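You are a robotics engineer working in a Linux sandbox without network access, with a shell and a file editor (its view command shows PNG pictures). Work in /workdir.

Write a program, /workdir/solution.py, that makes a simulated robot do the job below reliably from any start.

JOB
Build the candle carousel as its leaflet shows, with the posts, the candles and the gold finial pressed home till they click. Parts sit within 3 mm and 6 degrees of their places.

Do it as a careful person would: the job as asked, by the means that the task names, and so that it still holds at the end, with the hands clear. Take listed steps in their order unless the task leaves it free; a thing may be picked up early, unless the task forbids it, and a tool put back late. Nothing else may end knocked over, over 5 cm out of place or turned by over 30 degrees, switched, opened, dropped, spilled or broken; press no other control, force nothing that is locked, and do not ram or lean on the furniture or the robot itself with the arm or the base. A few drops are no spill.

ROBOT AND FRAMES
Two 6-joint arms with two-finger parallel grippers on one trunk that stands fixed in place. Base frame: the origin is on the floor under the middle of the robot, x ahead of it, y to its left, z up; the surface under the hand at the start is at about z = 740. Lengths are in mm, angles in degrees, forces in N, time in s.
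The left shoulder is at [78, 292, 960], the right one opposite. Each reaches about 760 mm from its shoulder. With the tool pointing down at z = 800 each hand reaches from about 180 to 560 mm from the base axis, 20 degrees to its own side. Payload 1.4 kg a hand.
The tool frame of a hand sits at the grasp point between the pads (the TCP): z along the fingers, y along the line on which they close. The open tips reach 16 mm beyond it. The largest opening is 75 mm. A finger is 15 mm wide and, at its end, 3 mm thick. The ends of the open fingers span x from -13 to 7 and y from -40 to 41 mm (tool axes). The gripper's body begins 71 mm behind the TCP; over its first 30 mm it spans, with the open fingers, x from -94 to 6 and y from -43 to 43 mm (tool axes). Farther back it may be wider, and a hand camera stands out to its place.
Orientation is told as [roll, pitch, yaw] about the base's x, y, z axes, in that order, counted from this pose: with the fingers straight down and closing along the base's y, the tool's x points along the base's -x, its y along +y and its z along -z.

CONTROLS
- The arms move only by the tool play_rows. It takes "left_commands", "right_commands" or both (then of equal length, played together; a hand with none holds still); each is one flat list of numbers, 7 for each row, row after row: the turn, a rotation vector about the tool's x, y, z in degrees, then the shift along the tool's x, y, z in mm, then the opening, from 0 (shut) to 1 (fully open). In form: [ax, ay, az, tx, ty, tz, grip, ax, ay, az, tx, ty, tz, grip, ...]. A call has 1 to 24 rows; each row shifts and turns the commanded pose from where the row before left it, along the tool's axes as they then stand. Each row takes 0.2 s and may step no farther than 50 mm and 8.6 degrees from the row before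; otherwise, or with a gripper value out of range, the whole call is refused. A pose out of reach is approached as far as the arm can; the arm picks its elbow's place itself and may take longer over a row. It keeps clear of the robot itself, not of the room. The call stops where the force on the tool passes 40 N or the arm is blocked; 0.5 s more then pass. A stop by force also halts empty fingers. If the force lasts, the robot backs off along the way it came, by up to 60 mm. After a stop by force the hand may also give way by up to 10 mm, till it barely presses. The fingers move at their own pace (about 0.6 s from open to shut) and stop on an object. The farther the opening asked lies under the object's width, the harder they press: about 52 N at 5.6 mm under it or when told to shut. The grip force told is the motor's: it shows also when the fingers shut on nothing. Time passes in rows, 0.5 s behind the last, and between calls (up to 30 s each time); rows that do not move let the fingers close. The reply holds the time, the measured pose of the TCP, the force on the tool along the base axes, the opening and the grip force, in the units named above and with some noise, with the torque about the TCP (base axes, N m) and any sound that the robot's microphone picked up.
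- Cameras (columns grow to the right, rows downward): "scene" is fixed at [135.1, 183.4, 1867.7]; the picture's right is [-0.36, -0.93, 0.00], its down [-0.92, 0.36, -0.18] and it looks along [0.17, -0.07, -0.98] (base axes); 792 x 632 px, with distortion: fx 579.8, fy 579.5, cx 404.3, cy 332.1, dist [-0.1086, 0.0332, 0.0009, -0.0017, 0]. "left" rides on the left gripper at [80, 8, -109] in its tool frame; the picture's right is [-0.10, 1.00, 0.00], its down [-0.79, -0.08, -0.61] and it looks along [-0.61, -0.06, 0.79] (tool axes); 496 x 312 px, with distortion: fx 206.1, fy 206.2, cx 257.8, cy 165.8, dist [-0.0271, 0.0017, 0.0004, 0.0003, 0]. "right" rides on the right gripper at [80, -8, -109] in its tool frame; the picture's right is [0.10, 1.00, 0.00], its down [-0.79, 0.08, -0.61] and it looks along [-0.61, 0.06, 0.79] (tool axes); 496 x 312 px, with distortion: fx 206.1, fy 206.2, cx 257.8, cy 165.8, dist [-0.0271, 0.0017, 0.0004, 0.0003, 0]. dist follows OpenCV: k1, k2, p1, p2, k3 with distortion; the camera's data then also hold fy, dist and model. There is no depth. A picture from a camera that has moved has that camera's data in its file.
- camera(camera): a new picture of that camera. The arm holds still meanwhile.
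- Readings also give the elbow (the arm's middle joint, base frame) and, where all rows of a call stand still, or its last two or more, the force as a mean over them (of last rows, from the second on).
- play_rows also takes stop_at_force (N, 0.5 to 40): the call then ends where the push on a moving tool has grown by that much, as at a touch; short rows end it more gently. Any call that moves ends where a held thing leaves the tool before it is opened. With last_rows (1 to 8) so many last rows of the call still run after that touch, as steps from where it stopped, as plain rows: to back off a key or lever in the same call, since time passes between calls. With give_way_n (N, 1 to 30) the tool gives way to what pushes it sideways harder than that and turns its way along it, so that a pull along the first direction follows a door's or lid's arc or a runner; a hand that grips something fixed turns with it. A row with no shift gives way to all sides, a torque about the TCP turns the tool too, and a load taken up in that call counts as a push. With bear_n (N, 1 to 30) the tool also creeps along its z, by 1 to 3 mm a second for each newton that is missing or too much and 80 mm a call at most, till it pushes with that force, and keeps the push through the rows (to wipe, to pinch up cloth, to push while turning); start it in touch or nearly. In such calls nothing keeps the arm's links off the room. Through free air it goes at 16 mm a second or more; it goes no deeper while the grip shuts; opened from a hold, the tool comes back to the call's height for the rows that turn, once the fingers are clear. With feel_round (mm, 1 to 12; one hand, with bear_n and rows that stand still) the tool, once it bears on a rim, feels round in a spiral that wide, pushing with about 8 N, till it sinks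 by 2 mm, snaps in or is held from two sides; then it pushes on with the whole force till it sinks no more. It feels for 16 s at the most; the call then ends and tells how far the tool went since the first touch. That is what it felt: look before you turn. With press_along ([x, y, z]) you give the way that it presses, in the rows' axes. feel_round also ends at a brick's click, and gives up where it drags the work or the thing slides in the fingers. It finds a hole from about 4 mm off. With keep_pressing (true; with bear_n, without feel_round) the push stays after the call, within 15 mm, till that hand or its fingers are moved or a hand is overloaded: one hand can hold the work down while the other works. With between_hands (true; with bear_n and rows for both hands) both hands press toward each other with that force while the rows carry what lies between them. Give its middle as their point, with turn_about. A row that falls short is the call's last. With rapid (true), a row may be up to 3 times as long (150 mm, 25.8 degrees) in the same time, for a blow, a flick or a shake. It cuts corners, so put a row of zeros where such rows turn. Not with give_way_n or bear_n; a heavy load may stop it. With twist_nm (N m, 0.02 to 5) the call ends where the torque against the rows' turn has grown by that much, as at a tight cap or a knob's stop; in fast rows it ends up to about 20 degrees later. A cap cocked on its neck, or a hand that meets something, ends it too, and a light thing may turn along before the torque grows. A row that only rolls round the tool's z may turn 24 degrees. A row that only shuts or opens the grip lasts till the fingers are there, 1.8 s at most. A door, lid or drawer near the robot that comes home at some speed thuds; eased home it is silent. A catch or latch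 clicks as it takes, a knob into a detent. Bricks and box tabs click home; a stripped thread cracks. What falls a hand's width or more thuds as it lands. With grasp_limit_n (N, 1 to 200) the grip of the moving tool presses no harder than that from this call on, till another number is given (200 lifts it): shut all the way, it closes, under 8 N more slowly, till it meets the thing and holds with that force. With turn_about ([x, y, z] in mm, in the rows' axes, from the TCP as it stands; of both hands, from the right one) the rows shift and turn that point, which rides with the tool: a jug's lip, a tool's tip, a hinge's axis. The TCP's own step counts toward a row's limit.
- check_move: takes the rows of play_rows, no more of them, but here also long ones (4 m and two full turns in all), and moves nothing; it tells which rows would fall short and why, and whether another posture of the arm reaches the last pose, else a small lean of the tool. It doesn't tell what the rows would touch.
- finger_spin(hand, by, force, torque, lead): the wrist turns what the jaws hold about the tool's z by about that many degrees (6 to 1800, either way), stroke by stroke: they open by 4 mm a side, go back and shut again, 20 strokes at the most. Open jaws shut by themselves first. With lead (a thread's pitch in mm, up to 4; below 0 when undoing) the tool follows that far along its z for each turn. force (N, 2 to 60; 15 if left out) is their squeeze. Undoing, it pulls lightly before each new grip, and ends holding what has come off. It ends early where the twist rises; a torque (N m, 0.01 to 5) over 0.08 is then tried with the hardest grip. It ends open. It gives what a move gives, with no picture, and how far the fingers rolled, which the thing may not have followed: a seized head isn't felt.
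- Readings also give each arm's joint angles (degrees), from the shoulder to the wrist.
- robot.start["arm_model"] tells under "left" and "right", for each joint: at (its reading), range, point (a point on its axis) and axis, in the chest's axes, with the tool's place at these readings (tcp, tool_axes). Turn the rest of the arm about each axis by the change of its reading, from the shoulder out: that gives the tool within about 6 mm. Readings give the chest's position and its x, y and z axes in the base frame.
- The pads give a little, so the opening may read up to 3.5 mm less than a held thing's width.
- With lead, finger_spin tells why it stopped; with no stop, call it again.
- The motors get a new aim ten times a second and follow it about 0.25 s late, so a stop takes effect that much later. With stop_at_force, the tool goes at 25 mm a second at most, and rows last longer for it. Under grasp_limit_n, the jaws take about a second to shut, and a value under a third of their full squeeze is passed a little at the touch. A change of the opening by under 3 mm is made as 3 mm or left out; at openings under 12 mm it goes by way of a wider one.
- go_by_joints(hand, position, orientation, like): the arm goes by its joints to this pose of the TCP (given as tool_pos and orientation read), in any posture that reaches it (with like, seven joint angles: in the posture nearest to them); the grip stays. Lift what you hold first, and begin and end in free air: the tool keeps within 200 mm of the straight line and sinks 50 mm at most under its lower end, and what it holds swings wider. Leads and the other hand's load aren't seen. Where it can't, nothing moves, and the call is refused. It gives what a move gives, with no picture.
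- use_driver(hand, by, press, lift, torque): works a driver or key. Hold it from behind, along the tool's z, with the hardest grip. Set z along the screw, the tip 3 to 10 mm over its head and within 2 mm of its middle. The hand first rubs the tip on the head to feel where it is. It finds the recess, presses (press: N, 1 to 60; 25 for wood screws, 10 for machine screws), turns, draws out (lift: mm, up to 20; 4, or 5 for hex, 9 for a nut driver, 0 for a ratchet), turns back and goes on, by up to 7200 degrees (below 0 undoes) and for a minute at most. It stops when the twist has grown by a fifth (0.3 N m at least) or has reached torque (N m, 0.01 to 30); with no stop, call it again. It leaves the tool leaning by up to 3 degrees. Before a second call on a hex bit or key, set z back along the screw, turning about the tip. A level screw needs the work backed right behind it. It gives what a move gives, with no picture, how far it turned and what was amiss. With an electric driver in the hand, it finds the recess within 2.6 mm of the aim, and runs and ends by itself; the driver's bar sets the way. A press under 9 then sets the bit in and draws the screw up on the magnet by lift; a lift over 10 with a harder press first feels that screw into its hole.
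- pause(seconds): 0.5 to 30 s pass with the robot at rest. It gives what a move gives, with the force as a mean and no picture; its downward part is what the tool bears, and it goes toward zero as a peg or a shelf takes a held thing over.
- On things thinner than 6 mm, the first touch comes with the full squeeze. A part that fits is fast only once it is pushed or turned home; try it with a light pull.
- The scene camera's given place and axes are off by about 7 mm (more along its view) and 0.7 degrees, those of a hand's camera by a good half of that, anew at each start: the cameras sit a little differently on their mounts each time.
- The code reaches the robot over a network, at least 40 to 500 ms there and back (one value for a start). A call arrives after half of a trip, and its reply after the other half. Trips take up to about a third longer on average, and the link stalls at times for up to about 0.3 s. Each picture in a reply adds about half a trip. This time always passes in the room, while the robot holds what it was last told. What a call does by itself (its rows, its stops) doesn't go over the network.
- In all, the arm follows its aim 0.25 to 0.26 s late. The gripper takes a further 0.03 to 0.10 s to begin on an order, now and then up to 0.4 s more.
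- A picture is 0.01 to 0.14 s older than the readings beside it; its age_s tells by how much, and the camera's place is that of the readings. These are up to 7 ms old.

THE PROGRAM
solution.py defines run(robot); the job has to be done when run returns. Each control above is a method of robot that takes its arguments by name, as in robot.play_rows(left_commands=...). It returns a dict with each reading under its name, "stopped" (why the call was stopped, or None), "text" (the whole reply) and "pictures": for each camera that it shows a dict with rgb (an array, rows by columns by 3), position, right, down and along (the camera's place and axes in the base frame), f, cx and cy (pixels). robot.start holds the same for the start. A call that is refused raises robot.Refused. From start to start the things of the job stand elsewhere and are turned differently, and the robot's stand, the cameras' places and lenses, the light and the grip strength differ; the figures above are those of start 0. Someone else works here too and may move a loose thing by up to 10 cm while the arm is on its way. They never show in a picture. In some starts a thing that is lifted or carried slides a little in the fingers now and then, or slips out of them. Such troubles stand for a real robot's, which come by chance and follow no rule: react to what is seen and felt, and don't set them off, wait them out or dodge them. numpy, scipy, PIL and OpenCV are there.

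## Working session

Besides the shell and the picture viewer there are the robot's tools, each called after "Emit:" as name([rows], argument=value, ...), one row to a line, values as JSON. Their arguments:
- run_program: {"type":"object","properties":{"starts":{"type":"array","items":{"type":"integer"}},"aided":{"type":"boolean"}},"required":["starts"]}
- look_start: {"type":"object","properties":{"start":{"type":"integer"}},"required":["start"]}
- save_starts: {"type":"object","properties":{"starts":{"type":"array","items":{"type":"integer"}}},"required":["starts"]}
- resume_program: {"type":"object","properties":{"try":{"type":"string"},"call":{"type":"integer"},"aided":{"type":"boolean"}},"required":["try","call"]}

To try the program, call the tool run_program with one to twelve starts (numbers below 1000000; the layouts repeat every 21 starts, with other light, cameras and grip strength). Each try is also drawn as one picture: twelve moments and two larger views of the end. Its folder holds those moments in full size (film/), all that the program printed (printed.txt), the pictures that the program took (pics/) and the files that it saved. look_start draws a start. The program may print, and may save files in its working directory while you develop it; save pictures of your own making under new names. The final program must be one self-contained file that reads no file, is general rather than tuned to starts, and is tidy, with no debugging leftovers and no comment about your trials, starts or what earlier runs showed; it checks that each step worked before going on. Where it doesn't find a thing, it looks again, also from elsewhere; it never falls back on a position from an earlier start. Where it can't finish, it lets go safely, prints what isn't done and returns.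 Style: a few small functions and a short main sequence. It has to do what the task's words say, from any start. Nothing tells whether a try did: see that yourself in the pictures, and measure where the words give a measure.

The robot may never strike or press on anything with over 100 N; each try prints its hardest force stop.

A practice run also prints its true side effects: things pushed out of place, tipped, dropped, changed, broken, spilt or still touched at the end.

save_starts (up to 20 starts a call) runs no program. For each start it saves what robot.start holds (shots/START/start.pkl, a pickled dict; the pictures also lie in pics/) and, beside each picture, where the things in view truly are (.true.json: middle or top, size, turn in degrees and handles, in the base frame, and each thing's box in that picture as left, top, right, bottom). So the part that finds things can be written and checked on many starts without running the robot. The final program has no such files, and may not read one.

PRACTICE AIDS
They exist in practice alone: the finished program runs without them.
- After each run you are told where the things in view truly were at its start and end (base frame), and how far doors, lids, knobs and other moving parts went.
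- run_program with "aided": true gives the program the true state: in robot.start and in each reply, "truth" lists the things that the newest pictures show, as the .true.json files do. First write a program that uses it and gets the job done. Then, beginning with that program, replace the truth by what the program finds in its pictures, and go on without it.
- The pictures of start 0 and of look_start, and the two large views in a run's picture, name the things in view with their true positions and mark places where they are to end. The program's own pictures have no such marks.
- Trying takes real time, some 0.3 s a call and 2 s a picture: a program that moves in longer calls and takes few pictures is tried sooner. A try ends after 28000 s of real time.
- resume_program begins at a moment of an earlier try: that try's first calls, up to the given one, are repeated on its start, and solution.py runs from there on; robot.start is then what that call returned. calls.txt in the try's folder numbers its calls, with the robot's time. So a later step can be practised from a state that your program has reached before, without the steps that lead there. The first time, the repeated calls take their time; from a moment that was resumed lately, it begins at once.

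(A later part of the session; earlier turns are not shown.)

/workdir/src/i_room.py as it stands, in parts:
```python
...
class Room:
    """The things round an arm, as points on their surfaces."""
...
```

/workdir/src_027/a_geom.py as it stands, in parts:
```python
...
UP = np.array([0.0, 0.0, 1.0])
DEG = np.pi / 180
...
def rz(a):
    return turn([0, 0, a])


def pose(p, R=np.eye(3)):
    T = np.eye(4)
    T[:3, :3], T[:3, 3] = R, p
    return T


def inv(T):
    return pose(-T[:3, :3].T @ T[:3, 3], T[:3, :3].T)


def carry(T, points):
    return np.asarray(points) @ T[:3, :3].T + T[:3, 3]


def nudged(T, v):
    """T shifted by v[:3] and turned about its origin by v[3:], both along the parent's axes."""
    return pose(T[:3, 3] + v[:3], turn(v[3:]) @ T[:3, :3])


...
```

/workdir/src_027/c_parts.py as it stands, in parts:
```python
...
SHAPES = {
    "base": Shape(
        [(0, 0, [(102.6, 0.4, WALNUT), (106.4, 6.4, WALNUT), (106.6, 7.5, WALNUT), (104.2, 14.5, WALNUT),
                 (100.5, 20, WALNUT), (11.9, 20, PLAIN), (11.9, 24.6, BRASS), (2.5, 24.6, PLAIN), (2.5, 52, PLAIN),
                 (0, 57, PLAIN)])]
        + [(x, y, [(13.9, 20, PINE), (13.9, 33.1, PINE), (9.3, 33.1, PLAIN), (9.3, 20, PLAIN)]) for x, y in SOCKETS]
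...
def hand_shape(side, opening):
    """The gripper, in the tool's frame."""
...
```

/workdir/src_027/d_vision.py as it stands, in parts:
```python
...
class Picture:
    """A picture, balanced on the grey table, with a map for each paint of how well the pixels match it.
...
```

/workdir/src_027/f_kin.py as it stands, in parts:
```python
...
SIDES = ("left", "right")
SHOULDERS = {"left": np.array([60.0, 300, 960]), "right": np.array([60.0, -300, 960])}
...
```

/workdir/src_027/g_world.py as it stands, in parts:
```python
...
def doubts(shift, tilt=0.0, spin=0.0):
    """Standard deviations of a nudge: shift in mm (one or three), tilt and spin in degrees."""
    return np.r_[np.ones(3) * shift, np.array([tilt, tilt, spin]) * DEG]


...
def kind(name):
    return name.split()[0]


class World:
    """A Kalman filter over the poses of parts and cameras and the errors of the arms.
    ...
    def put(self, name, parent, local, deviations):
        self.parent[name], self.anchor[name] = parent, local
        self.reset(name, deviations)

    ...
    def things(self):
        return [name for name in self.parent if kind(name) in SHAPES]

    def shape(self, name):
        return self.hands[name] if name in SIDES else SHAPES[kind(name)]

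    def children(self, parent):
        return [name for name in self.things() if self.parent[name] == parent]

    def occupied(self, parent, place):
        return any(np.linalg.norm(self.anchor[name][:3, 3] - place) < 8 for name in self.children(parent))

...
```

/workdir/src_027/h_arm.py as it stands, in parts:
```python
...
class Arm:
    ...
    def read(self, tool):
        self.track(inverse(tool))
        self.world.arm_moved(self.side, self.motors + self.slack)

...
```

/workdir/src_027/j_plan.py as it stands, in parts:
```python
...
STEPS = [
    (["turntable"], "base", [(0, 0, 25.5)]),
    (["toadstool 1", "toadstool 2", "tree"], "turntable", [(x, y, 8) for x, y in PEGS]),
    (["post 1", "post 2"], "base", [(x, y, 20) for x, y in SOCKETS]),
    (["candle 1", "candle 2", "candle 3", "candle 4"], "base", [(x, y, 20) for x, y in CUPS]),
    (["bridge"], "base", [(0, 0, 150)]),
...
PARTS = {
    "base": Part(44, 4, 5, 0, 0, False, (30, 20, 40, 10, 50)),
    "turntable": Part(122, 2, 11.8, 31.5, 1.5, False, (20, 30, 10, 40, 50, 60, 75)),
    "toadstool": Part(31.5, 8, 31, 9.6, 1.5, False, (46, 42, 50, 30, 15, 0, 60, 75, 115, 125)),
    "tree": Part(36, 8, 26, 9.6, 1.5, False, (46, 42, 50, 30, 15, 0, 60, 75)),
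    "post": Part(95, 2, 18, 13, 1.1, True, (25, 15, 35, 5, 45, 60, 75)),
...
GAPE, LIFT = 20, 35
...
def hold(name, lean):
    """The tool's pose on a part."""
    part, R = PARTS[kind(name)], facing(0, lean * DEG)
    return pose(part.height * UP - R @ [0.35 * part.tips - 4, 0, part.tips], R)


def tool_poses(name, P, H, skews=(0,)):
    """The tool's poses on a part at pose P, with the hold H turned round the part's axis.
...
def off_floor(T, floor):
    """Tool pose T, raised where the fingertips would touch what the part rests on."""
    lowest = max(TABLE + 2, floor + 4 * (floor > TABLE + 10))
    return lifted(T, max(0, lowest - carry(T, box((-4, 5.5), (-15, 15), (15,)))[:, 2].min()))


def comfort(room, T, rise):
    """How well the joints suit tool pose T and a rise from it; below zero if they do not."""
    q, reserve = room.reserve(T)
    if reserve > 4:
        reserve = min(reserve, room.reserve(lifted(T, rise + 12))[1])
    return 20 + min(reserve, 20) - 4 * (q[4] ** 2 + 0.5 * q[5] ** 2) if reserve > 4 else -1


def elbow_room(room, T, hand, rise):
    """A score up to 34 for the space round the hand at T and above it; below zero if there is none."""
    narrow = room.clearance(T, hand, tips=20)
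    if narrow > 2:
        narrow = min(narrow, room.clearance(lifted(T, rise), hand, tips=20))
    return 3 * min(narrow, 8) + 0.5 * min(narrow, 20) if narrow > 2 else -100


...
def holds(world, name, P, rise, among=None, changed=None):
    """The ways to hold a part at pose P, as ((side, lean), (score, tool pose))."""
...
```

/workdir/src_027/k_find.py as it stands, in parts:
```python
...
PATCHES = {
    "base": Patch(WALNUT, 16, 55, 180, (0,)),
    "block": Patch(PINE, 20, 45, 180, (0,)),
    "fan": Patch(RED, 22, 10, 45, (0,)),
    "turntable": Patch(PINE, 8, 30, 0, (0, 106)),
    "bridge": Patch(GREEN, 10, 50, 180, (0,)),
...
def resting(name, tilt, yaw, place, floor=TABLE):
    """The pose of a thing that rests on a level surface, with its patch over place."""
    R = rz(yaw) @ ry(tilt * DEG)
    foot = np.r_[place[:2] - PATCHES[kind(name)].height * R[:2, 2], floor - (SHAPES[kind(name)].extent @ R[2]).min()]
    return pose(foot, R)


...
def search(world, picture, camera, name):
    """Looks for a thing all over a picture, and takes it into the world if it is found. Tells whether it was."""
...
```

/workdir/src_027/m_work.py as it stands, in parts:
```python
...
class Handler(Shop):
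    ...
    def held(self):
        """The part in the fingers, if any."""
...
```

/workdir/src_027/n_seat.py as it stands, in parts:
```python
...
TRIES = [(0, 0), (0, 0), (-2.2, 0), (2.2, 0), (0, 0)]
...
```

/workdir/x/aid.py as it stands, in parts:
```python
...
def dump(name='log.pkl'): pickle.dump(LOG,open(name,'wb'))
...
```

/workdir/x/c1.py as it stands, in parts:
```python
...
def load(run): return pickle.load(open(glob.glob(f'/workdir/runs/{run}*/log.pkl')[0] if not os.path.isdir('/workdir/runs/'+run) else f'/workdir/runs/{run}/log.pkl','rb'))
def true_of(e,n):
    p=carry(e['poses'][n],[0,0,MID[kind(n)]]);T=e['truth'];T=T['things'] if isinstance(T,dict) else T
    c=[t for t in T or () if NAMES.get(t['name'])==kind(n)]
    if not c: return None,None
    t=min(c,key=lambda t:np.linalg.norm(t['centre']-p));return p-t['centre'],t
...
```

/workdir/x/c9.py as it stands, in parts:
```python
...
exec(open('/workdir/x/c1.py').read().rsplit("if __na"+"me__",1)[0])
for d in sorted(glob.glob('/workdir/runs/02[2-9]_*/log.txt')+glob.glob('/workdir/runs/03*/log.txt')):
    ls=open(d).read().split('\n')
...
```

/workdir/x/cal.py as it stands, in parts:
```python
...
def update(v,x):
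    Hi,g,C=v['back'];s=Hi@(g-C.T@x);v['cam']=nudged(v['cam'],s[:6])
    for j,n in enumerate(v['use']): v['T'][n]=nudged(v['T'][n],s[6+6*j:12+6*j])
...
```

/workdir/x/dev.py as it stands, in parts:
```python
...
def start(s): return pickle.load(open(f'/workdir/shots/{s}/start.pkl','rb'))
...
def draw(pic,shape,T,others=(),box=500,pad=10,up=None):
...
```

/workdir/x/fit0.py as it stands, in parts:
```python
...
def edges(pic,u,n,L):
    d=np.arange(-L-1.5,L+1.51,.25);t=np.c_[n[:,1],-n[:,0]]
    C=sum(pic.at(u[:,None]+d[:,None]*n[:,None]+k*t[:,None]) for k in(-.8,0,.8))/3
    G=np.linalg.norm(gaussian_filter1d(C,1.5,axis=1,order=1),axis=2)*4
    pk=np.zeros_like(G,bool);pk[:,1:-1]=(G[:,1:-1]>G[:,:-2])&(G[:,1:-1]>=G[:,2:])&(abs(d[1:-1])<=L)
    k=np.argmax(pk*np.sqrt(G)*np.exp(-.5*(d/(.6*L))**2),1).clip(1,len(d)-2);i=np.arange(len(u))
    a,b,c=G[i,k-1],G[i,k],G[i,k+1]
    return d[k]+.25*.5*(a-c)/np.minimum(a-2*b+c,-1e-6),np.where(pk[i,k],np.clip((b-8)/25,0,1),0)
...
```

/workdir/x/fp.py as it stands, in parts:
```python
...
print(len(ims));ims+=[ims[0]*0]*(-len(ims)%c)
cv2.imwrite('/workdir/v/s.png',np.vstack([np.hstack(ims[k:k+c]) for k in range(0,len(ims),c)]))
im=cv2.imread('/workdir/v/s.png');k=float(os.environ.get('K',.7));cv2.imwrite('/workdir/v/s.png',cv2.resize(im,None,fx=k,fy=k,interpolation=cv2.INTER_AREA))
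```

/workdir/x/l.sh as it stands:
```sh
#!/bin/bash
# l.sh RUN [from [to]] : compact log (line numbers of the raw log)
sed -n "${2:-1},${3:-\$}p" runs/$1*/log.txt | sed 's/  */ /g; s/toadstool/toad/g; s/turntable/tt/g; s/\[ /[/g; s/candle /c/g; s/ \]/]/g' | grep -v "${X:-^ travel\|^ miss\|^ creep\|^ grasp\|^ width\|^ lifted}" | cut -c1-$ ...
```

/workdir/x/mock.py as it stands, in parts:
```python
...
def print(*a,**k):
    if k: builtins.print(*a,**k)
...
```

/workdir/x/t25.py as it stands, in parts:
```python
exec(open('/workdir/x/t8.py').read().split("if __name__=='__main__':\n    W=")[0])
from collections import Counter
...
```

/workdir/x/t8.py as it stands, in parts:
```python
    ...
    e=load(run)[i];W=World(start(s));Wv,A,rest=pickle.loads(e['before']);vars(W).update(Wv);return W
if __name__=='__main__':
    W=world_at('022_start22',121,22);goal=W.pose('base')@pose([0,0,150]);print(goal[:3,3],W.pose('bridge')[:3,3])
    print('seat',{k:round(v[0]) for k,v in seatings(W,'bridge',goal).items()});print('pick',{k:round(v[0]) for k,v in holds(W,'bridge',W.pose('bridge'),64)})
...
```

```bash
cd /workdir && X='^ travel\|^ creep\|^ grasp\|^ width\|^ lifted' W=150 x/l.sh 029_start104 508 545 | sed 's/, tt [^,]*//; s/, toad [^,]*//g; s/, tree [^,]*//'; cat > x/ov.py <<'E'
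# ov.py RUN name idx... : outline of a thing as believed after the look
exec(open('/workdir/x/t8.py').read().split("if __name__=='__main__':\n    W=")[0])
L=load(sys.argv[1]);n=sys.argv[2].replace('_',' ');ims=[]
for i in map(int,sys.argv[3:]):
    e=L[i];pic=Picture(e['pic'],list(e['tints']));C=inv(e['cam'])
    oth=[(hand_shape(k,round(e['opening'][k]*4)/4) if k in SIDES else SHAPES[kind(k)],C@P) for k,P in e['poses'].items() if k!=n]
    im=draw(pic,SHAPES[kind(n)],C@e['poses'][n],oth,box=380,up=e['cam'][2,:3]);cv2.putText(im,str(i),(4,16),0,.55,(0,0,255),2)
    o=np.zeros((380,380,3),np.uint8);o[:im.shape[0],:im.shape[1]]=im[:380,:380];ims.append(o)
cv2.imwrite('/workdir/v/s.png',np.hstack(ims))
E
python3 x/ov.py 029_start104 finial 122 123 124 125 126
```

```text
 look 123 finial 0.57 0.4/0.4
 in hand [0.34 -0.11 -0.05 0.25 0.99 -0.78]
 try finial (0, 0) 68
 look 124 tt 0.60 0.7/0.0, bridge 0.44 0.0/0.0, fan 0.77 0.9/0.4, finial 0.47 0.7/0.7
 hover [-0.29 0.14 13.98] tilt 0.6 F [-2. -2. -0.] t 940.0 
 look 125 tt 0.77 0.7/0.0, bridge 0.64 0.5/0.1, post 2 0.90 0.2/0.0, fan 0.77 0.2/0.1, finial 0.30 0.0/0.0
 find hold 0.38 0.27 [-0. 15. -0.]
 miss [4.02 -0.93 -3.89 -0.12] z 14.7
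 miss [0.97 -0.29 -3.88 -0.12] z 21.6
 look 126 tt 0.65 0.4/0.0, bridge 0.53 0.1/0.0, post 2 0.83 0.2/0.0, fan 0.79 0.1/0.0, finial 0.40 0.0/0.0
 find hold 0.44 0.44 [0. -15. 0.]
 miss [-3.1 -0.57 -0.25 -0.09] z 20.4
 miss [1.24 -0.55 -0.27 -0.08] z 13.5
 drop [-1.3 0.53 6.98] tilt 1.3 F [-1. -0. 1.] t 951.3 
 sink [-0.49 0.29 1.55] tilt 0.1 F [-0. 0. 2.] t 954.5 
 sink [1.16 1.36 1.18] tilt 0.8 F [0. 1. 2.] t 955.9 
 look 127 tt 1.00 0.8/0.0, bridge 0.66 0.1/0.1, post 1 0.08 0.0/0.0, post 2 0.76 0.4/0.0, fan 0.74 0.8/0.5, finial 0.60 0.6/0.6
 in [-0.82 0.4 1.52] tilt 4.8 F [1. 0. -1.] t 957.0 
 look 128 tt 0.93 0.2/0.0, bridge 0.79 0.4/0.0, post 2 0.81 0.1/0.0, fan 0.72 0.3/0.2, finial 0.20 0.0/0.0
 seated finial [0. 0. 0. 0. 0. -0.] clicked False False
TROUBLE the finial does not show in its seat 
 survey right 129 tt 0.51, bridge 0.72, post 2 0.74, fan 0.63
 search finial 0.38 tt [440.75 148.46 954.32]
 survey scene 130 base 0.87, block 0.99, bridge 0.76, c1 0.73, c2 0.66, c4 0.74, fan 0.73
 survey scene 131 base 0.83, block 0.99, bridge 0.78, c1 0.64, c2 0.81, c4 0.74, fan 0.74
finial regrip left 25
 spin of fan -0 0.73 next 0.02
 look 132 base 0.93 0.2/0.0, bridge 0.79 0.1/0.0, post 1 0.82 0.1/0.0, post 2 0.83 0.1/0.0, fan 0.85 0.4/0.2, fini
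 look 133 base 0.82 0.7/0.0, bridge 0.85 0.3/0.1, post 1 0.91 0.0/0.0, post 2 0.84 0.0/0.0, fan 0.78 0.0/0.0, fini
```

View /workdir/v/s.png

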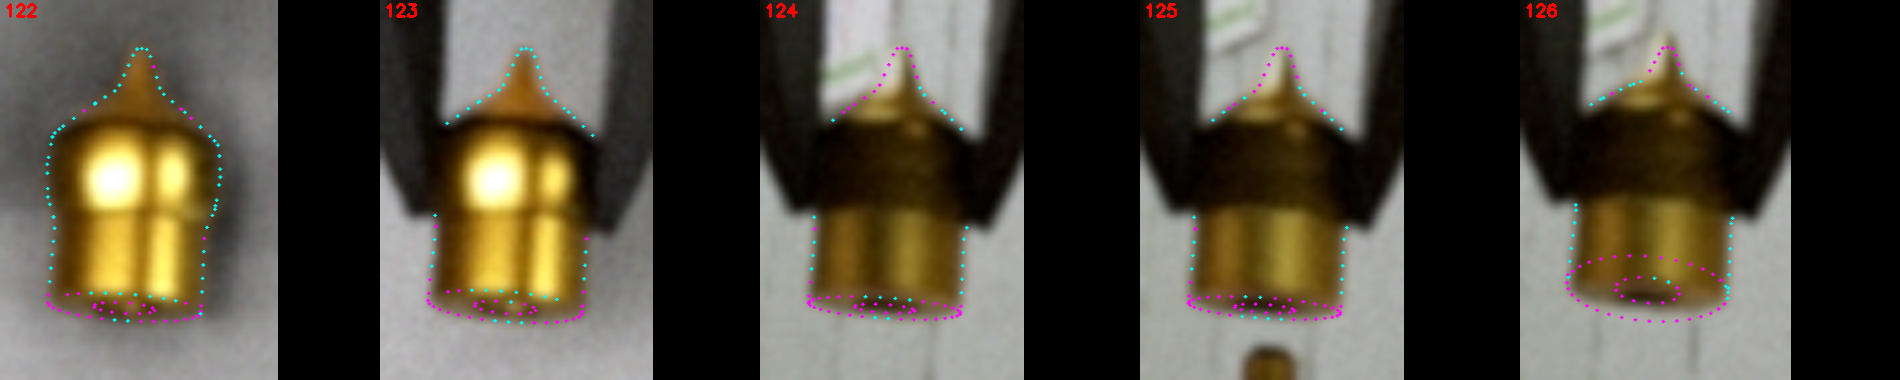

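```bash
cd /workdir
sed -n 1,200p src/k_find.py | grep -n "PATCHES\|^def \|Patch" ; sed -n '/^Patch =/,/^def /p;/^def resting/,/^$/p' src/k_find.py; cat x/mock.py | head -70
```

```text
7:Patch = namedtuple("Patch", "paint height size period tilts")
8:PATCHES = {
9:    "base": Patch(WALNUT, 16, 55, 180, (0,)),
10:    "block": Patch(PINE, 20, 45, 180, (0,)),
11:    "fan": Patch(RED, 22, 10, 45, (0,)),
12:    "turntable": Patch(PINE, 8, 30, 0, (0, 106)),
13:    "bridge": Patch(GREEN, 10, 50, 180, (0,)),
14:    "post": Patch(PINE, 66, 35, 0, (90,)),
15:    "candle": Patch(RED, 32, 16, 0, (90,)),
16:    "toadstool": Patch(RED, 36, 10, 0, (0, 77, 160)),
17:    "tree": Patch(GREEN, 30, 11, 0, (0, 95)),
18:    "finial": Patch(BRASS, 14, 8, 0, (84, 0)),
31:def resting(name, tilt, yaw, place, floor=TABLE):
34:    foot = np.r_[place[:2] - PATCHES[kind(name)].height * R[:2, 2], floor - (SHAPES[kind(name)].extent @ R[2]).min()]
38:def over_table(picture, eye):
49:def floors(world, name):
59:def unexplained_patches(world, picture, camera, name):
63:    patch, eye, floor = PATCHES[kind(name)], inv(world.pose(camera)), floors(world, name)
83:def seat_guesses(world, name):
95:def free_guesses(world, picture, camera, name):
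97:    patch, eye = PATCHES[kind(name)], world.pose(camera)[:3, 3]
110:def likeness(picture, shape, T, others):
128:def search(world, picture, camera, name):
154:        P, height = inv(eye) @ T, PATCHES[kind(name)].height * UP
178:def find_spin(world, picture, camera, name, span):
Patch = namedtuple("Patch", "paint height size period tilts")
PATCHES = {
    "base": Patch(WALNUT, 16, 55, 180, (0,)),
    "block": Patch(PINE, 20, 45, 180, (0,)),
    "fan": Patch(RED, 22, 10, 45, (0,)),
    "turntable": Patch(PINE, 8, 30, 0, (0, 106)),
    "bridge": Patch(GREEN, 10, 50, 180, (0,)),
    "post": Patch(PINE, 66, 35, 0, (90,)),
    "candle": Patch(RED, 32, 16, 0, (90,)),
    "toadstool": Patch(RED, 36, 10, 0, (0, 77, 160)),
    "tree": Patch(GREEN, 30, 11, 0, (0, 95)),
    "finial": Patch(BRASS, 14, 8, 0, (84, 0)),
}
Guess = namedtuple("Guess", "parent local deviations odds")
ALIKE = np.eye(5)
ALIKE[BRASS, [WALNUT, PINE]] = ALIKE[PINE, BRASS] = 0.7
FIELD = np.mgrid[150:701:4, -640:721:4].transpose(1, 2, 0)
BIG = ["base", "block", "fan", "turntable", "bridge"]
# The radii between which a round thing shows how it is turned.
MARKED = {"base": (60, 98), "turntable": (28, 38), "fan": (0, 80)}
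# The score at which a search has found a thing.
SURE = 0.36


def resting(name, tilt, yaw, place, floor=TABLE):
def resting(name, tilt, yaw, place, floor=TABLE):
    """The pose of a thing that rests on a level surface, with its patch over place."""
    R = rz(yaw) @ ry(tilt * DEG)
    foot = np.r_[place[:2] - PATCHES[kind(name)].height * R[:2, 2], floor - (SHAPES[kind(name)].extent @ R[2]).min()]
    return pose(foot, R)

# kinematic dry run of the whole logic with an ideal arm and an oracle for vision
exec(open('/workdir/x/q2.py').read().split("if __name__")[0])
from scipy.spatial.transform import Rotation as Rot
class Mock:
    class Refused(Exception): pass
    def __init__(s,st):
        s.start=st;s.T={x:tool_reading(st,x) for x in SIDES};s.o={x:75. for x in SIDES};s.t=0;s.last=None;s.shop=None
    def rep(s,text=''):
        r=dict(t=round(s.t,1),stopped=None,text=text)
        for x in SIDES:
            r[x+'_tool_pos']=s.T[x][:3,3]+SHOULDERS[x];r[x+'_orientation']=Rot.from_matrix(s.T[x][:3,:3]@DOWNWARD).as_euler('xyz')/DEG;r[x+'_opening']=s.o[x];r[x+'_contact_force']=0;r[x+'_grip_force']=0
        return r
    def go_by_joints(s,**k): return s.rep()
    def play_rows(s,**k):
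        for x in SIDES:
            for r in np.reshape(k.get(x+'_commands',[]),(-1,7)):
                s.T[x]=s.T[x]@pose(r[3:6],turn(r[:3]*DEG));s.t+=.2
                s.o[x]=r[6]*75 if r[6] else s.shop.wanted
        s.t+=.6;return s.rep()
LINES=[]
def log(*w): LINES.append(' '.join(map(str,w)))
import builtins
def print(*a,**k):
    if k: builtins.print(*a,**k)
FRICTION=FRICTION*1e-6;BACKLASH=BACKLASH*0
def freeze(*a): pass
def snap(*a,**k): pass
def _press(s): s.arm.clicked=True
Seating.press=_press
class B(Builder):
    def look(s,side,*n,**k): return dict.fromkeys(n,1)
    def find_hold(s,n,**k): pass
    def lose(s,n): pass
    def survey(s,side): pass
    def picture(s,side): pass
    def inspect(s,name): s.view(carry(s.world.pose(name),s.world.shape(name).middle),200)
    def reach_for(s,name,*a): s.wanted=PARTS[kind(name)].width-1;super().reach_for(name,*a)
_route=Room.route
def route(s,a,b,hand,load=()):
    r=_route(s,a,b,hand,load)
    if r is None and sys._getframe(1).f_code.co_name=='travel': log('no route',sys._getframe(2).f_code.co_name,*['%s c%.0f r%.0f q%s'%(T[:3,3].round(),s.clearance(T,hand,load),s.reserve(T)[1],(s.reserve(T)[0]/DEG).round()) for T in (a,b)])
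    return r
Room.route=route
def dry(s):
    m=Mock(start(s));b=B(m);m.shop=b;W=world_of(s)
    if 'block' not in W.parent:
        W.put('block',None,pose([520,-140,740],rz(-1.5)),doubts(1))
        for n,p in zip(('post 1','post 2','candle 1','candle 2','candle 3','candle 4'),((0,30),(60,30),(-60,-30),(0,-30),(60,-30),(-60,30))): W.put(n,'block',pose([*p,5]),doubts(.5,.5))
    for n in W.things(): b.world.put(n,W.parent[n],W.anchor[n],doubts(.3))
    for a in b.arms.values(): a.learn_lag=lambda:0
    LINES.clear();t0=time.time()
    try: b.build();b.review();b.clear_hands()
    except Exception as e:
        import traceback;LINES.append('TROUBLE '+(repr(e) if isinstance(e,RuntimeError) else traceback.format_exc()[-420:]))
    print(s,'%.0fs cpu %.0fs sim'%(time.time()-t0,m.t),'OPEN' if b.open_steps() else 'ok','|'.join(l.strip().split(' t ')[0].replace('toadstool','toad').replace('left','l').replace('right','r') for l in LINES if l.startswith(('TROUBLE','relay','move base','  spin','finial','no ','the ')) or 'v' in sys.argv and not l.startswith('   ')),flush=True)
if __name__=='__main__':
    for s in sys.argv[1:]:
        if s!='v': dry(int(s))
```

```bash
cd /workdir && cat > x/q5.py <<'E'
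# q5.py mode n seed : how often does a moved (mode m) or dropped (mode d) part have no grip at all?
exec(open('/workdir/x/t8.py').read().split("if __name__=='__main__':\n    W=")[0])
import copy
def log(*a): pass
def cases(runs):
    for r in runs:
        L=load(r);seen=set()
        for i,e in enumerate(L):
            if e['tag']=='survey' and e['side']=='scene' and i>4:
                W=World(start(0));Wv,A,rest=pickle.loads(e['before']);vars(W).update(Wv)
                if any(W.children(s) for s in SIDES) or 'base' not in W.parent: continue
                for names,parent,seats in STEPS:
                    todo=[n for n in names if n in W.parent and W.parent[n]!=parent]
                    if todo: break
                if todo and kind(todo[0]) not in seen and parent in W.parent:
                    seen.add(kind(todo[0]));free=[s for s in seats if not W.occupied(parent,s)]
                    if free: yield r,W,todo[0],W.pose(parent)@pose(max(free,key=lambda s:carry(W.pose(parent),s)[0]))
def scatter(W,n,mode,rng):
    oth=cKDTree(np.vstack([carry(W.pose(o),W.shape(o).skin) for o in W.things() if o!=n])*[1,1,.3]);P0=W.pose(n);B=W.pose('base')[:2,3]
    for _ in range(300):
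        a=rng.uniform(0,6.283);u=np.array([np.cos(a),np.sin(a)])
        if mode=='m': P=nudged(P0,np.r_[u*rng.uniform(40,100),0,0,0,rng.normal()*10*DEG])
        else:
            ts=PATCHES[kind(n)].tilts;P=resting(n,ts[min(1,len(ts)-1)] if n!='finial' else 84,rng.uniform(0,6.283),B+u*rng.uniform(110,190))
        pts=carry(P,W.shape(n).skin)
        if oth.query(pts*[1,1,.3])[0].min()>(4 if mode=='m' else 1.5) and np.linalg.norm(pts[:,:2]-B,axis=1).min()>105 and 190<pts[:,0].min() and pts[:,0].max()<670: return P
if __name__=='__main__':
    mode,rng=sys.argv[1],np.random.default_rng(int(sys.argv[3]));res=Counter();bad=[]
    runs=sorted(d.split('/')[-2] for d in glob.glob('/workdir/runs/02[37]_*/log.pkl'))[int(sys.argv[3])%2::2]
    for r,W,n,goal in cases(runs):
        if mode=='m' and kind(n) in('post','candle') or mode=='d' and n in('fan','bridge'): continue
        for k in range(int(sys.argv[2])):
            P=scatter(W,n,mode,rng)
            if P is None: continue
            V=copy.deepcopy(W);V.put(n,None,P,doubts(1));ok=next(holds(V,n,P,LIFT),None) is not None
            res[kind(n),ok]+=1
            if not ok: bad.append((r,V,n,goal))
    print(mode,{k:f'{res[k,False]}/{res[k,False]+res[k,True]}' for k in PATCHES if res[k,False]+res[k,True]})
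    pickle.dump([(r,{k:v for k,v in vars(V).items() if k!='hands'},n,g) for r,V,n,g in bad],open(f'/workdir/v/bad_{mode}{sys.argv[3]}.pkl','wb'))
E
(time python3 x/q5.py m 8 0; python3 x/q5.py d 8 0) > v/o0.txt 2>&1 & (python3 x/q5.py m 8 1;python3 x/q5.py d 8 1) > v/o1.txt 2>&1; wait; cat v/o0.txt v/o1.txt
```

```text
m {'fan': '0/96', 'turntable': '0/32', 'bridge': '4/96', 'toadstool': '0/96', 'tree': '0/72', 'finial': '0/96'}

real	0m26.136s
user	0m23.965s
sys	0m1.388s
d {'turntable': '15/32', 'post': '49/96', 'candle': '48/96', 'toadstool': '26/96', 'tree': '46/72', 'finial': '35/96'}
m {'fan': '0/96', 'turntable': '0/56', 'bridge': '2/96', 'toadstool': '0/96', 'tree': '0/64', 'finial': '2/96'}
d {'turntable': '30/56', 'post': '46/96', 'candle': '49/96', 'toadstool': '29/96', 'tree': '31/64', 'finial': '29/96'}
```

```bash
cd /workdir && grep -c "" runs/02[2-9]_*/log.txt | wc -l; grep -H "SLIPPED" runs/02[0-9]_*/log.txt | sed 's/runs\///; s/\/log.txt//; s/  */ /g' | cut -c1-110; cat > x/q6.py <<'E'
# what would help the cases with no grip?
exec(open('/workdir/x/t8.py').read().split("if __name__=='__main__':\n    W=")[0])
def log(*a): pass
def bad(f):
    for r,v,n,g in pickle.load(open(f'/workdir/v/bad_{f}.pkl','rb')):
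        W=World(start(0));vars(W).update(v);yield r,W,n,g
def anyhold(W,n,leans,shifts=(0,),gape=20,skews=range(-30,31,15)):
    P=W.pose(n);floor=carry(P,W.shape(n).extent)[:,2].min();ax=np.array([1,0,0]) if n=='bridge' else UP
    for side in SIDES:
        room=Room(W,side,P[0,3]+35);hand=hand_shape(side,PARTS[kind(n)].width+gape)
        for sh in shifts:
            for lean in leans:
                for T in tool_poses(n,P@pose(ax*sh),hold(n,lean),skews):
                    T=off_floor(T,floor)
                    if T[2,2]<-.2 and comfort(room,T,LIFT)>0 and elbow_room(room,T,hand,LIFT)>0: return True
    return False
SH=dict(bridge=(0,-35,35,-70,70),post=(0,-30,25,-75),candle=(0,-18,-36),turntable=(0,-15,15,40),toadstool=(0,),tree=(0,),finial=(0,))
if __name__=='__main__':
    res=Counter()
    for r,W,n,g in bad(sys.argv[1]):
        k=kind(n);al=range(-45,46,15) if W.pose(n)[2,2]>.7 else range(15,166,15)
        a=anyhold(W,n,al);b=a or anyhold(W,n,al,SH[k]);c=b or anyhold(W,n,al,SH[k],10);d=c or anyhold(W,n,al,SH[k],20,(-45,45))
        res[k,'n']+=1
        for t,v in zip('abcd',(a,b,c,d)): res[k,t]+=not v
    for k in SH:
        if res[k,'n']: print(k,'none',res[k,'n'],'any lean',res[k,'a'],'+shift',res[k,'b'],'+gape10',res[k,'c'],'+skew45',res[k,'d'])
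E
(python3 x/q6.py d0; python3 x/q6.py m0) > v/o0.txt 2>&1 & (python3 x/q6.py d1;python3 x/q6.py m1) > v/o1.txt 2>&1; wait; cat v/o0.txt v/o1.txt
```

```text
60
020_start10:SLIPPED toadstool 1 [449.57 69.1 807.43] 
021_start4:SLIPPED bridge [396.08 429.64 835.44] 
022_start21:SLIPPED bridge [227.91 245.62 794.79] 
023_start18:SLIPPED fan [ 400.19 -163.09 807.31] 
023_start18:SLIPPED fan [ 385.28 -172.44 809.49] 
023_start33:SLIPPED bridge [271.89 146.3 803.45] 
post none 49 any lean 36 +shift 14 +gape10 13 +skew45 13
candle none 48 any lean 24 +shift 17 +gape10 15 +skew45 15
turntable none 15 any lean 7 +shift 5 +gape10 4 +skew45 4
toadstool none 26 any lean 23 +shift 23 +gape10 22 +skew45 18
tree none 46 any lean 21 +shift 21 +gape10 21 +skew45 21
finial none 35 any lean 33 +shift 33 +gape10 32 +skew45 26
bridge none 4 any lean 4 +shift 0 +gape10 0 +skew45 0
post none 46 any lean 22 +shift 11 +gape10 11 +skew45 11
candle none 49 any lean 33 +shift 27 +gape10 25 +skew45 25
turntable none 30 any lean 19 +shift 10 +gape10 9 +skew45 9
toadstool none 29 any lean 28 +shift 28 +gape10 25 +skew45 17
tree none 31 any lean 18 +shift 18 +gape10 15 +skew45 15
finial none 29 any lean 27 +shift 27 +gape10 27 +skew45 26
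bridge none 2 any lean 2 +shift 0 +gape10 0 +skew45 0
finial none 2 any lean 2 +shift 2 +gape10 2 +skew45 0
```

```bash
cd /workdir && cat > x/c10.py <<'E'
# believed offset of a part that is truly in its seat, in the view's frame, by kind and lean; and the misses before it
import re
exec(open('/workdir/x/c1.py').read().rsplit("if __na"+"me__",1)[0])
rows=[]
for d in sorted(glob.glob('/workdir/runs/02[2-9]_*/log.txt')+glob.glob('/workdir/runs/03*/log.txt')):
    if not os.path.exists(d[:-3]+'pkl'): continue
    ls=open(d).read().split('\n');L=pickle.load(open(d[:-3]+'pkl','rb'));run=d.split('/')[-2];look=0;miss=0
    for i,l in enumerate(ls):
        if m:=re.match(r'\s+look (\d+)',l): look=int(m.group(1))
        if 'in hand' in l: miss=0
        if 'MISS' in l: miss+=1
        if l.strip().startswith('in ['):
            e=L[look];held=[n for n,p in e['parents'].items() if p in SIDES and 'camera' not in n]
            if not held: continue
            n=held[0];names,par,seats=next(s for s in STEPS if n in s[0]);P=e['poses'][n]
            off=min((P[:3,3]-carry(e['poses'][par],s) for s in seats),key=np.linalg.norm);v=P[:3,3]-e['cam'][:3,3];R=rz(np.arctan2(v[1],v[0]))
            T=e['poses'][e['parents'][n]];lean=np.arccos(-T[:3,2]@P[:3,2])/DEG;sh=P[:3,3]-SHOULDERS[e['parents'][n]]
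            rows.append((run,kind(n),lean,*(off@R),miss,(np.arctan2(v[1],v[0])-np.arctan2(sh[1],sh[0]))/DEG,true_of(e,n)[1]['tilt'] if true_of(e,n)[1] else np.nan))
pickle.dump(rows,open('/workdir/v/in.pkl','wb'))
for k in PARTS:
    for lo,hi in((0,20),(20,29),(29,38),(38,48),(48,58),(58,130)):
        a=np.array([r[3:] for r in rows if r[1]==k and lo<=r[2]<hi and np.hypot(*r[3:5])<5 and abs(r[5])<6])
        if len(a)>1: print('%-9s %3d n%3d along %5.2f ±%.2f across %5.2f ±%.2f z %.1f misses/part %.2f  >=3: %d'%(k,lo,len(a),a[:,0].mean(),a[:,0].std(),a[:,1].mean(),a[:,1].std(),a[:,2].mean(),a[:,3].mean(),(a[:,3]>=3).sum()))
for r in rows:
    if r[6]>=3: print(r[0],r[1],np.round(r[2:],1))
E
python3 x/c10.py
```

```text
turntable   0 n 32 along -0.12 ±0.28 across -0.08 ±0.21 z -0.5 misses/part 0.00  >=3: 0
turntable  20 n  3 along  0.33 ±0.17 across -0.12 ±0.32 z -0.0 misses/part 0.00  >=3: 0
turntable  29 n 10 along  0.19 ±0.16 across -0.16 ±0.15 z -0.5 misses/part 0.00  >=3: 0
turntable  38 n  3 along  0.45 ±0.76 across  0.06 ±0.13 z 0.0 misses/part 0.33  >=3: 0
turntable  48 n  4 along -0.00 ±0.13 across  0.07 ±0.17 z -0.0 misses/part 0.00  >=3: 0
toadstool  38 n 90 along  1.22 ±0.60 across  0.10 ±0.91 z 0.4 misses/part 0.07  >=3: 0
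toadstool  48 n 12 along -0.20 ±1.37 across -0.17 ±0.78 z 0.6 misses/part 0.17  >=3: 0
toadstool  58 n  2 along  0.29 ±0.86 across  0.39 ±0.48 z 1.6 misses/part 0.50  >=3: 0
tree       38 n 43 along  0.42 ±0.63 across -0.40 ±0.97 z 0.5 misses/part 0.28  >=3: 1
tree       48 n  8 along  0.14 ±0.94 across  0.14 ±0.35 z 0.6 misses/part 0.75  >=3: 0
post       20 n 44 along  0.79 ±0.24 across  0.08 ±0.21 z 1.1 misses/part 0.50  >=3: 1
post       29 n 33 along  0.83 ±0.40 across -0.06 ±0.21 z 1.2 misses/part 0.45  >=3: 0
post       38 n 23 along  1.21 ±0.53 across  0.08 ±0.24 z 1.3 misses/part 0.22  >=3: 0
post       58 n  3 along  1.20 ±0.90 across -0.24 ±0.19 z 1.8 misses/part 1.33  >=3: 0
candle      0 n  2 along  0.69 ±0.08 across -0.09 ±0.08 z 1.4 misses/part 0.00  >=3: 0
candle     20 n 89 along  0.58 ±0.43 across -0.05 ±0.22 z 1.6 misses/part 0.27  >=3: 1
candle     29 n 65 along  1.02 ±0.44 across -0.04 ±0.20 z 1.3 misses/part 0.37  >=3: 0
candle     38 n 23 along  1.07 ±0.32 across  0.03 ±0.34 z 1.4 misses/part 0.22  >=3: 0
candle     48 n 10 along  1.34 ±0.41 across  0.03 ±0.26 z 2.0 misses/part 1.50  >=3: 1
candle     58 n 10 along  0.86 ±0.61 across  0.28 ±0.26 z 1.4 misses/part 0.10  >=3: 0
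bridge      0 n  3 along  0.25 ±0.42 across -0.28 ±0.60 z 0.1 misses/part 0.00  >=3: 0
bridge     20 n  3 along  0.27 ±0.51 across  0.25 ±0.43 z -0.4 misses/part 0.00  >=3: 0
bridge     29 n 16 along  0.72 ±0.56 across  0.21 ±0.43 z -0.2 misses/part 0.00  >=3: 0
bridge     38 n 26 along  0.97 ±0.63 across -0.05 ±0.59 z -0.3 misses/part 0.04  >=3: 0
fan        29 n 17 along  0.81 ±0.86 across  0.04 ±0.26 z 0.3 misses/part 0.00  >=3: 0
fan        38 n 28 along  1.63 ±0.95 across -0.03 ±0.30 z 0.2 misses/part 0.07  >=3: 0
fan        48 n  3 along  2.62 ±0.35 across  0.07 ±0.36 z 0.2 misses/part 0.00  >=3: 0
finial     48 n 14 along  2.96 ±1.13 across -0.16 ±0.58 z 2.4 misses/part 0.29  >=3: 0
finial     58 n 32 along  1.93 ±1.34 across  0.07 ±0.39 z 2.7 misses/part 0.25  >=3: 0
023_start43 post [24.4  0.9  0.3  1.3  4.  -2.8  1. ]
024_start206 candle [54.2  3.4 -0.1  6.2  4.  59.5  6. ]
027_start215 tree [ 46.5   0.4  -0.4   2.8   6.  -79.6   4. ]
029_start100 candle [ 48.8   2.1   0.2   1.5   7.  -46.6   3. ]
029_start106 candle [24.6  0.7 -0.1  1.5  7.  28.8  0. ]
```

```bash
cd /workdir && cat > x/c11.py <<'E'
# success of a try against the believed offset at the rim, in the view's frame
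import re
exec(open('/workdir/x/c1.py').read().rsplit("if __na"+"me__",1)[0])
rows=[];vec=lambda l:np.array(re.search(r'\[([^\]]*)\]',l).group(1).split(),float)
for d in sorted(glob.glob('/workdir/runs/%s_*/log.txt'%(sys.argv[1] if len(sys.argv)>1 else '02[2-9]'))):
    if not os.path.exists(d[:-3]+'pkl'): continue
    ls=open(d).read().split('\n');L=pickle.load(open(d[:-3]+'pkl','rb'));run=d.split('/')[-2];look=0
    for i,l in enumerate(ls):
        if m:=re.match(r'\s+look (\d+)',l): look=int(m.group(1))
        if l.strip().startswith('drop ['):
            e=L[look];held=[n for n,p in e['parents'].items() if p in SIDES and 'camera' not in n]
            if not held: continue
            n=held[0];P=e['poses'][n];side=e['parents'][n];v=P[:3,3]-e['cam'][:3,3];T=e['poses'][side]
            q0=pickle.loads(e['before'])[1][side]['motors'][0];R=rz(np.arctan2(v[1],v[0])-q0)
            end=next((x for x in ls[i+1:] if 'MISS' in x or 'seated' in x or 'TROUBLE' in x or 'press' in x),'')
            rows.append((run,kind(n),np.arccos(-T[:3,2]@P[:3,2])/DEG,*(vec(l)@R),'MISS' not in end,*(vec(ls[i+1])@R if 'sink' in ls[i+1] else [np.nan]*3)))
for ks in(['post'],['candle'],['toadstool','tree'],['finial'],['fan'],['turntable'],['bridge']):
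    a=np.array([r[2:] for r in rows if r[1] in ks],float);print(ks,len(a),'ok %.2f'%a[:,4].mean(),'drop mean',a[:,1:4].mean(0),'sd',a[:,1:4].std(0),'sink-drop',np.nanmean(a[:,5:8]-a[:,1:4],0))
    for c,nm,edges in((1,'along',[-9,-1.5,-1,-.5,0,.5,1,1.5,2,9]),(2,'across',[-9,-1.5,-1,-.5,0,.5,1,1.5,9])):
        print('   ',nm,' '.join('%g:%d/%d'%(lo,a[m,4].sum(),m.sum()) for lo,hi in zip(edges,edges[1:]) for m in [(a[:,c]>=lo)&(a[:,c]<hi)]))
E
python3 x/c11.py
```

```text
['post'] 149 ok 0.70 drop mean [-0.27  0.01 11.  ] sd [0.93 0.59 1.81] sink-drop [ 0.75  0.06 -3.56]
    along -9:9/9 -1.5:15/19 -1:23/30 -0.5:28/41 0:13/22 0.5:12/18 1:2/6 1.5:0/1 2:2/3
    across -9:1/2 -1.5:4/5 -1:17/23 -0.5:29/38 0:39/51 0.5:13/26 1:1/2 1.5:0/2
['candle'] 271 ok 0.74 drop mean [-0.09 -0.06  9.33] sd [0.77 0.78 1.53] sink-drop [ 0.49  0.05 -4.22]
    along -9:7/8 -1.5:6/12 -1:36/53 -0.5:66/83 0:53/66 0.5:24/33 1:4/5 1.5:5/8 2:0/3
    across -9:8/11 -1.5:6/10 -1:31/40 -0.5:56/77 0:62/80 0.5:32/41 1:5/8 1.5:1/4
['toadstool', 'tree'] 183 ok 0.85 drop mean [-0.36 -0.13  8.01] sd [0.84 0.96 1.78] sink-drop [ 0.45  0.24 -4.69]
    along -9:12/12 -1.5:29/31 -1:39/42 -0.5:42/44 0:17/24 0.5:11/18 1:6/7 1.5:0/4 2:0/1
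    across -9:7/9 -1.5:21/24 -1:32/35 -0.5:29/34 0:29/33 0.5:27/32 1:7/8 1.5:4/8
['finial'] 60 ok 0.78 drop mean [0.04 0.04 7.14] sd [1.23 0.72 1.99] sink-drop [ 0.79 -0.19 -3.5 ]
    along -9:7/7 -1.5:5/5 -1:3/4 -0.5:4/5 0:11/15 0.5:14/15 1:2/6 1.5:0/0 2:1/3
    across -9:0/0 -1.5:7/7 -1:7/8 -0.5:10/14 0:7/10 0.5:15/19 1:0/1 1.5:1/1
['fan'] 48 ok 1.00 drop mean [-0.5  -0.14 28.93] sd [1.23 0.54 2.7 ] sink-drop [-0.06  0.15 -3.19]
    along -9:10/10 -1.5:5/5 -1:8/8 -0.5:12/12 0:5/5 0.5:4/4 1:2/2 1.5:1/1 2:1/1
    across -9:0/0 -1.5:2/2 -1:12/12 -0.5:13/13 0:15/15 0.5:5/5 1:1/1 1.5:0/0
['turntable'] 53 ok 1.00 drop mean [-1.37 -0.24 28.54] sd [1.13 0.75 1.82] sink-drop [ 0.87  0.31 -4.86]
    along -9:24/24 -1.5:14/14 -1:5/5 -0.5:4/4 0:3/3 0.5:2/2 1:0/0 1.5:0/0 2:1/1
    across -9:4/4 -1.5:3/3 -1:10/10 -0.5:19/19 0:8/8 0.5:7/7 1:2/2 1.5:0/0
['bridge'] 48 ok 1.00 drop mean [-0.13 -0.18 13.86] sd [0.57 0.7  3.06] sink-drop [-0.11  0.13 -4.72]
    along -9:0/0 -1.5:3/3 -1:7/7 -0.5:20/20 0:14/14 0.5:3/3 1:0/0 1.5:1/1 2:0/0
    across -9:0/0 -1.5:7/7 -1:11/11 -0.5:8/8 0:11/11 0.5:11/11 1:0/0 1.5:0/0
```

```bash
cd /workdir && cat >> x/c11.py <<'E'
print()
for ks in(['post'],['candle'],['toadstool','tree'],['finial']):
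    a=np.array([r[2:] for r in rows if r[1] in ks],float);z=a[:,3]-PARTS[ks[0]].travel;edges=[-19,-5,-4,-3,-2,-1,0,1,2,19]
    print(ks,' '.join('%g:%d/%d'%(lo,a[m,4].sum(),m.sum()) for lo,hi in zip(edges,edges[1:]) for m in [(z>=lo)&(z<hi)]))
    m=a[:,4]==0;print('    missed: z after first sink',np.nanpercentile(a[m,7]-PARTS[ks[0]].travel,[10,30,50,70,90]).round(1))
E
python3 x/c11.py | tail -8;  X='^ travel\|^ creep\|^ grasp\|^ width\|^ lifted\|^ look\|^ miss\|^ hover' W=150 x/l.sh 029_start106 385 500 | sed 's/ F .*//' | tr '\n' ';'; python3 x/c1.py 029_start106 base,candle_2 100 106| sed 's/  */ /g'
```

```text
['post'] -19:10/10 -5:6/6 -4:15/16 -3:22/35 -2:26/45 -1:18/26 0:3/5 1:1/2 2:3/4
    missed: z after first sink [-3.3 -2.5 -2.2 -1.9 -1.5]
['candle'] -19:5/5 -5:4/4 -4:26/26 -3:31/34 -2:64/93 -1:55/79 0:11/20 1:2/5 2:3/5
    missed: z after first sink [-2.7 -2.1 -1.8 -1.5 -0.9]
['toadstool', 'tree'] -19:7/7 -5:8/8 -4:18/18 -3:25/25 -2:61/65 -1:30/42 0:4/8 1:2/5 2:1/5
    missed: z after first sink [-2.7 -2.2 -1.6 -1.1  0.1]
['finial'] -19:4/5 -5:3/3 -4:8/8 -3:8/8 -2:13/21 -1:5/5 0:5/7 1:0/2 2:1/1
    missed: z after first sink [-6.3 -3.1 -2.  -1.9 -0.5]
 drop [-0.56 -0.21 8.56] tilt 0.1; sink [1.05 -0.21 7.95] tilt 0.3; sink [1.19 -0.22 7.58] tilt 0.5; MISS [1.19 -0.22 7.58] tilt 0.5; try c2 (0, 0) 70; drop [-1.24 0.76 9.27] tilt 0.2; sink [0.54 0.63 8.66] tilt 0.4; sink [0.85 0.64 8.07] tilt 0.6; MISS [0.85 0.64 8.07] tilt 0.6; try c2 (-2.2, 0) 70; drop [-0.68 -0.24 9.12] tilt 0.3; sink [0.63 -0.27 5.24] tilt 0.4; sink [1.09 -0.32 0.56] tilt 0.3; in [0.2 -0.93 7.61] tilt 1.2; MISS [0.2 -0.93 7.61] tilt 1.2; try c2 (2.2, 0) 69; drop [2.15 0.6 10.73] tilt 0.0; sink [1.97 0.57 10.19] tilt 0.0; sink [2.05 0.47 9.78] tilt 0.1; MISS [2.05 0.47 9.78] tilt 0.1; try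 c2 (0, 0) 70; drop [1.83 0.62 10.54] tilt 0.5; sink [1.87 0.64 9.95] tilt 0.5; sink [1.87 0.63 9.65] tilt 0.5; MISS [1.87 0.63 9.65] tilt 0.5;TROUBLE the c2 did not go into its seat ; survey right 112 base 0.72, bridge 0.83, finial 0.40, tt 0.68, post 1 0.73, post 2 0.86, c3 0.95, c4 0.90, tree 0.74, c2 0.97; search finial 0.35 None [361.61 263.98 751.03]; survey scene 113 base 0.92, block 0.99, fan 0.92, bridge 0.96, finial 0.88, post 2 0.68, c1 0.76; try c2 (0, 0) 70; drop [-0.82 0.55 9.64] tilt 0.2; sink [0.76 0.57 8.71] tilt 0.3; sink [0.34 0.59 8.15] tilt 0.3; MISS [0.34 0.59 8.15] tilt 0.3; try c2 (0, 0) 70; drop [-0.69 0.33 9.63] tilt 0.1; sink [0.74 0.23 8.86] tilt 0.4; sink [0.82 0.24 8.36] tilt 0.4; MISS [0.82 0.24 8.36] tilt 0.4; try c2 (-2.2, 0) 70; drop [-1.75 0.33 10.32] tilt 0.2; sink [-0.57 0.33 5.21] tilt 0.5; sink [0.2 0.25 0.54] tilt 0.6; in [0.62 0.27 1.46] tilt 0.7; press 8 [-1.28 0.21 -1.] tilt 0.3; press 15 [-1.93 0.24 -2.26] tilt 0.2; press 22 [-4.02 0.17 -5.31] tilt 0.2; seated c2 [0.03 0.21 0.04 0.27 -0.09 0.01] clicked True True; survey scene 124 base 0.98, block 1.00, fan 0.93, bridge 0.97, finial 0.88, post 2 0.63, c1 0.77;c1 109 right 33 t 809.2;100 base [10. 3.1 0.8] [487.0, 106.0, 768.0] y-86 t0 | cand [10.1 2.4 0. ] [429.0, 43.0, 818.0] y-35 t0
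101 base [10. 3.1 0.8] [487.0, 106.0, 768.0] y-86 t0 | cand [9.5 2.7 0.6] [430.0, 44.0, 826.0] y-35 t0
102 base [9.9 3.1 0.7] [487.0, 106.0, 768.0] y-86 t0 | cand [10.3 2.3 0.5] [430.0, 43.0, 813.0] y-35 t1
103 base [10. 3.1 0.7] [487.0, 106.0, 768.0] y-86 t0 | cand [10. 2.6 7. ] [430.0, 43.0, 794.0] y-35 t0
104 base [10. 3.1 0.8] [487.0, 106.0, 768.0] y-86 t0 | cand [9.4 3. 0.9] [431.0, 44.0, 813.0] y-35 t0
105 base [10. 3.1 0.7] [487.0, 106.0, 768.0] y-86 t0 | cand [10.2 2.8 0.4] [430.0, 43.0, 826.0] y-35 t1
106 base [10. 3.1 0.7] [487.0, 106.0, 768.0] y-86 t0 | cand [10.3 2.4 0.4] [433.0, 47.0, 813.0] y-35 t1
```

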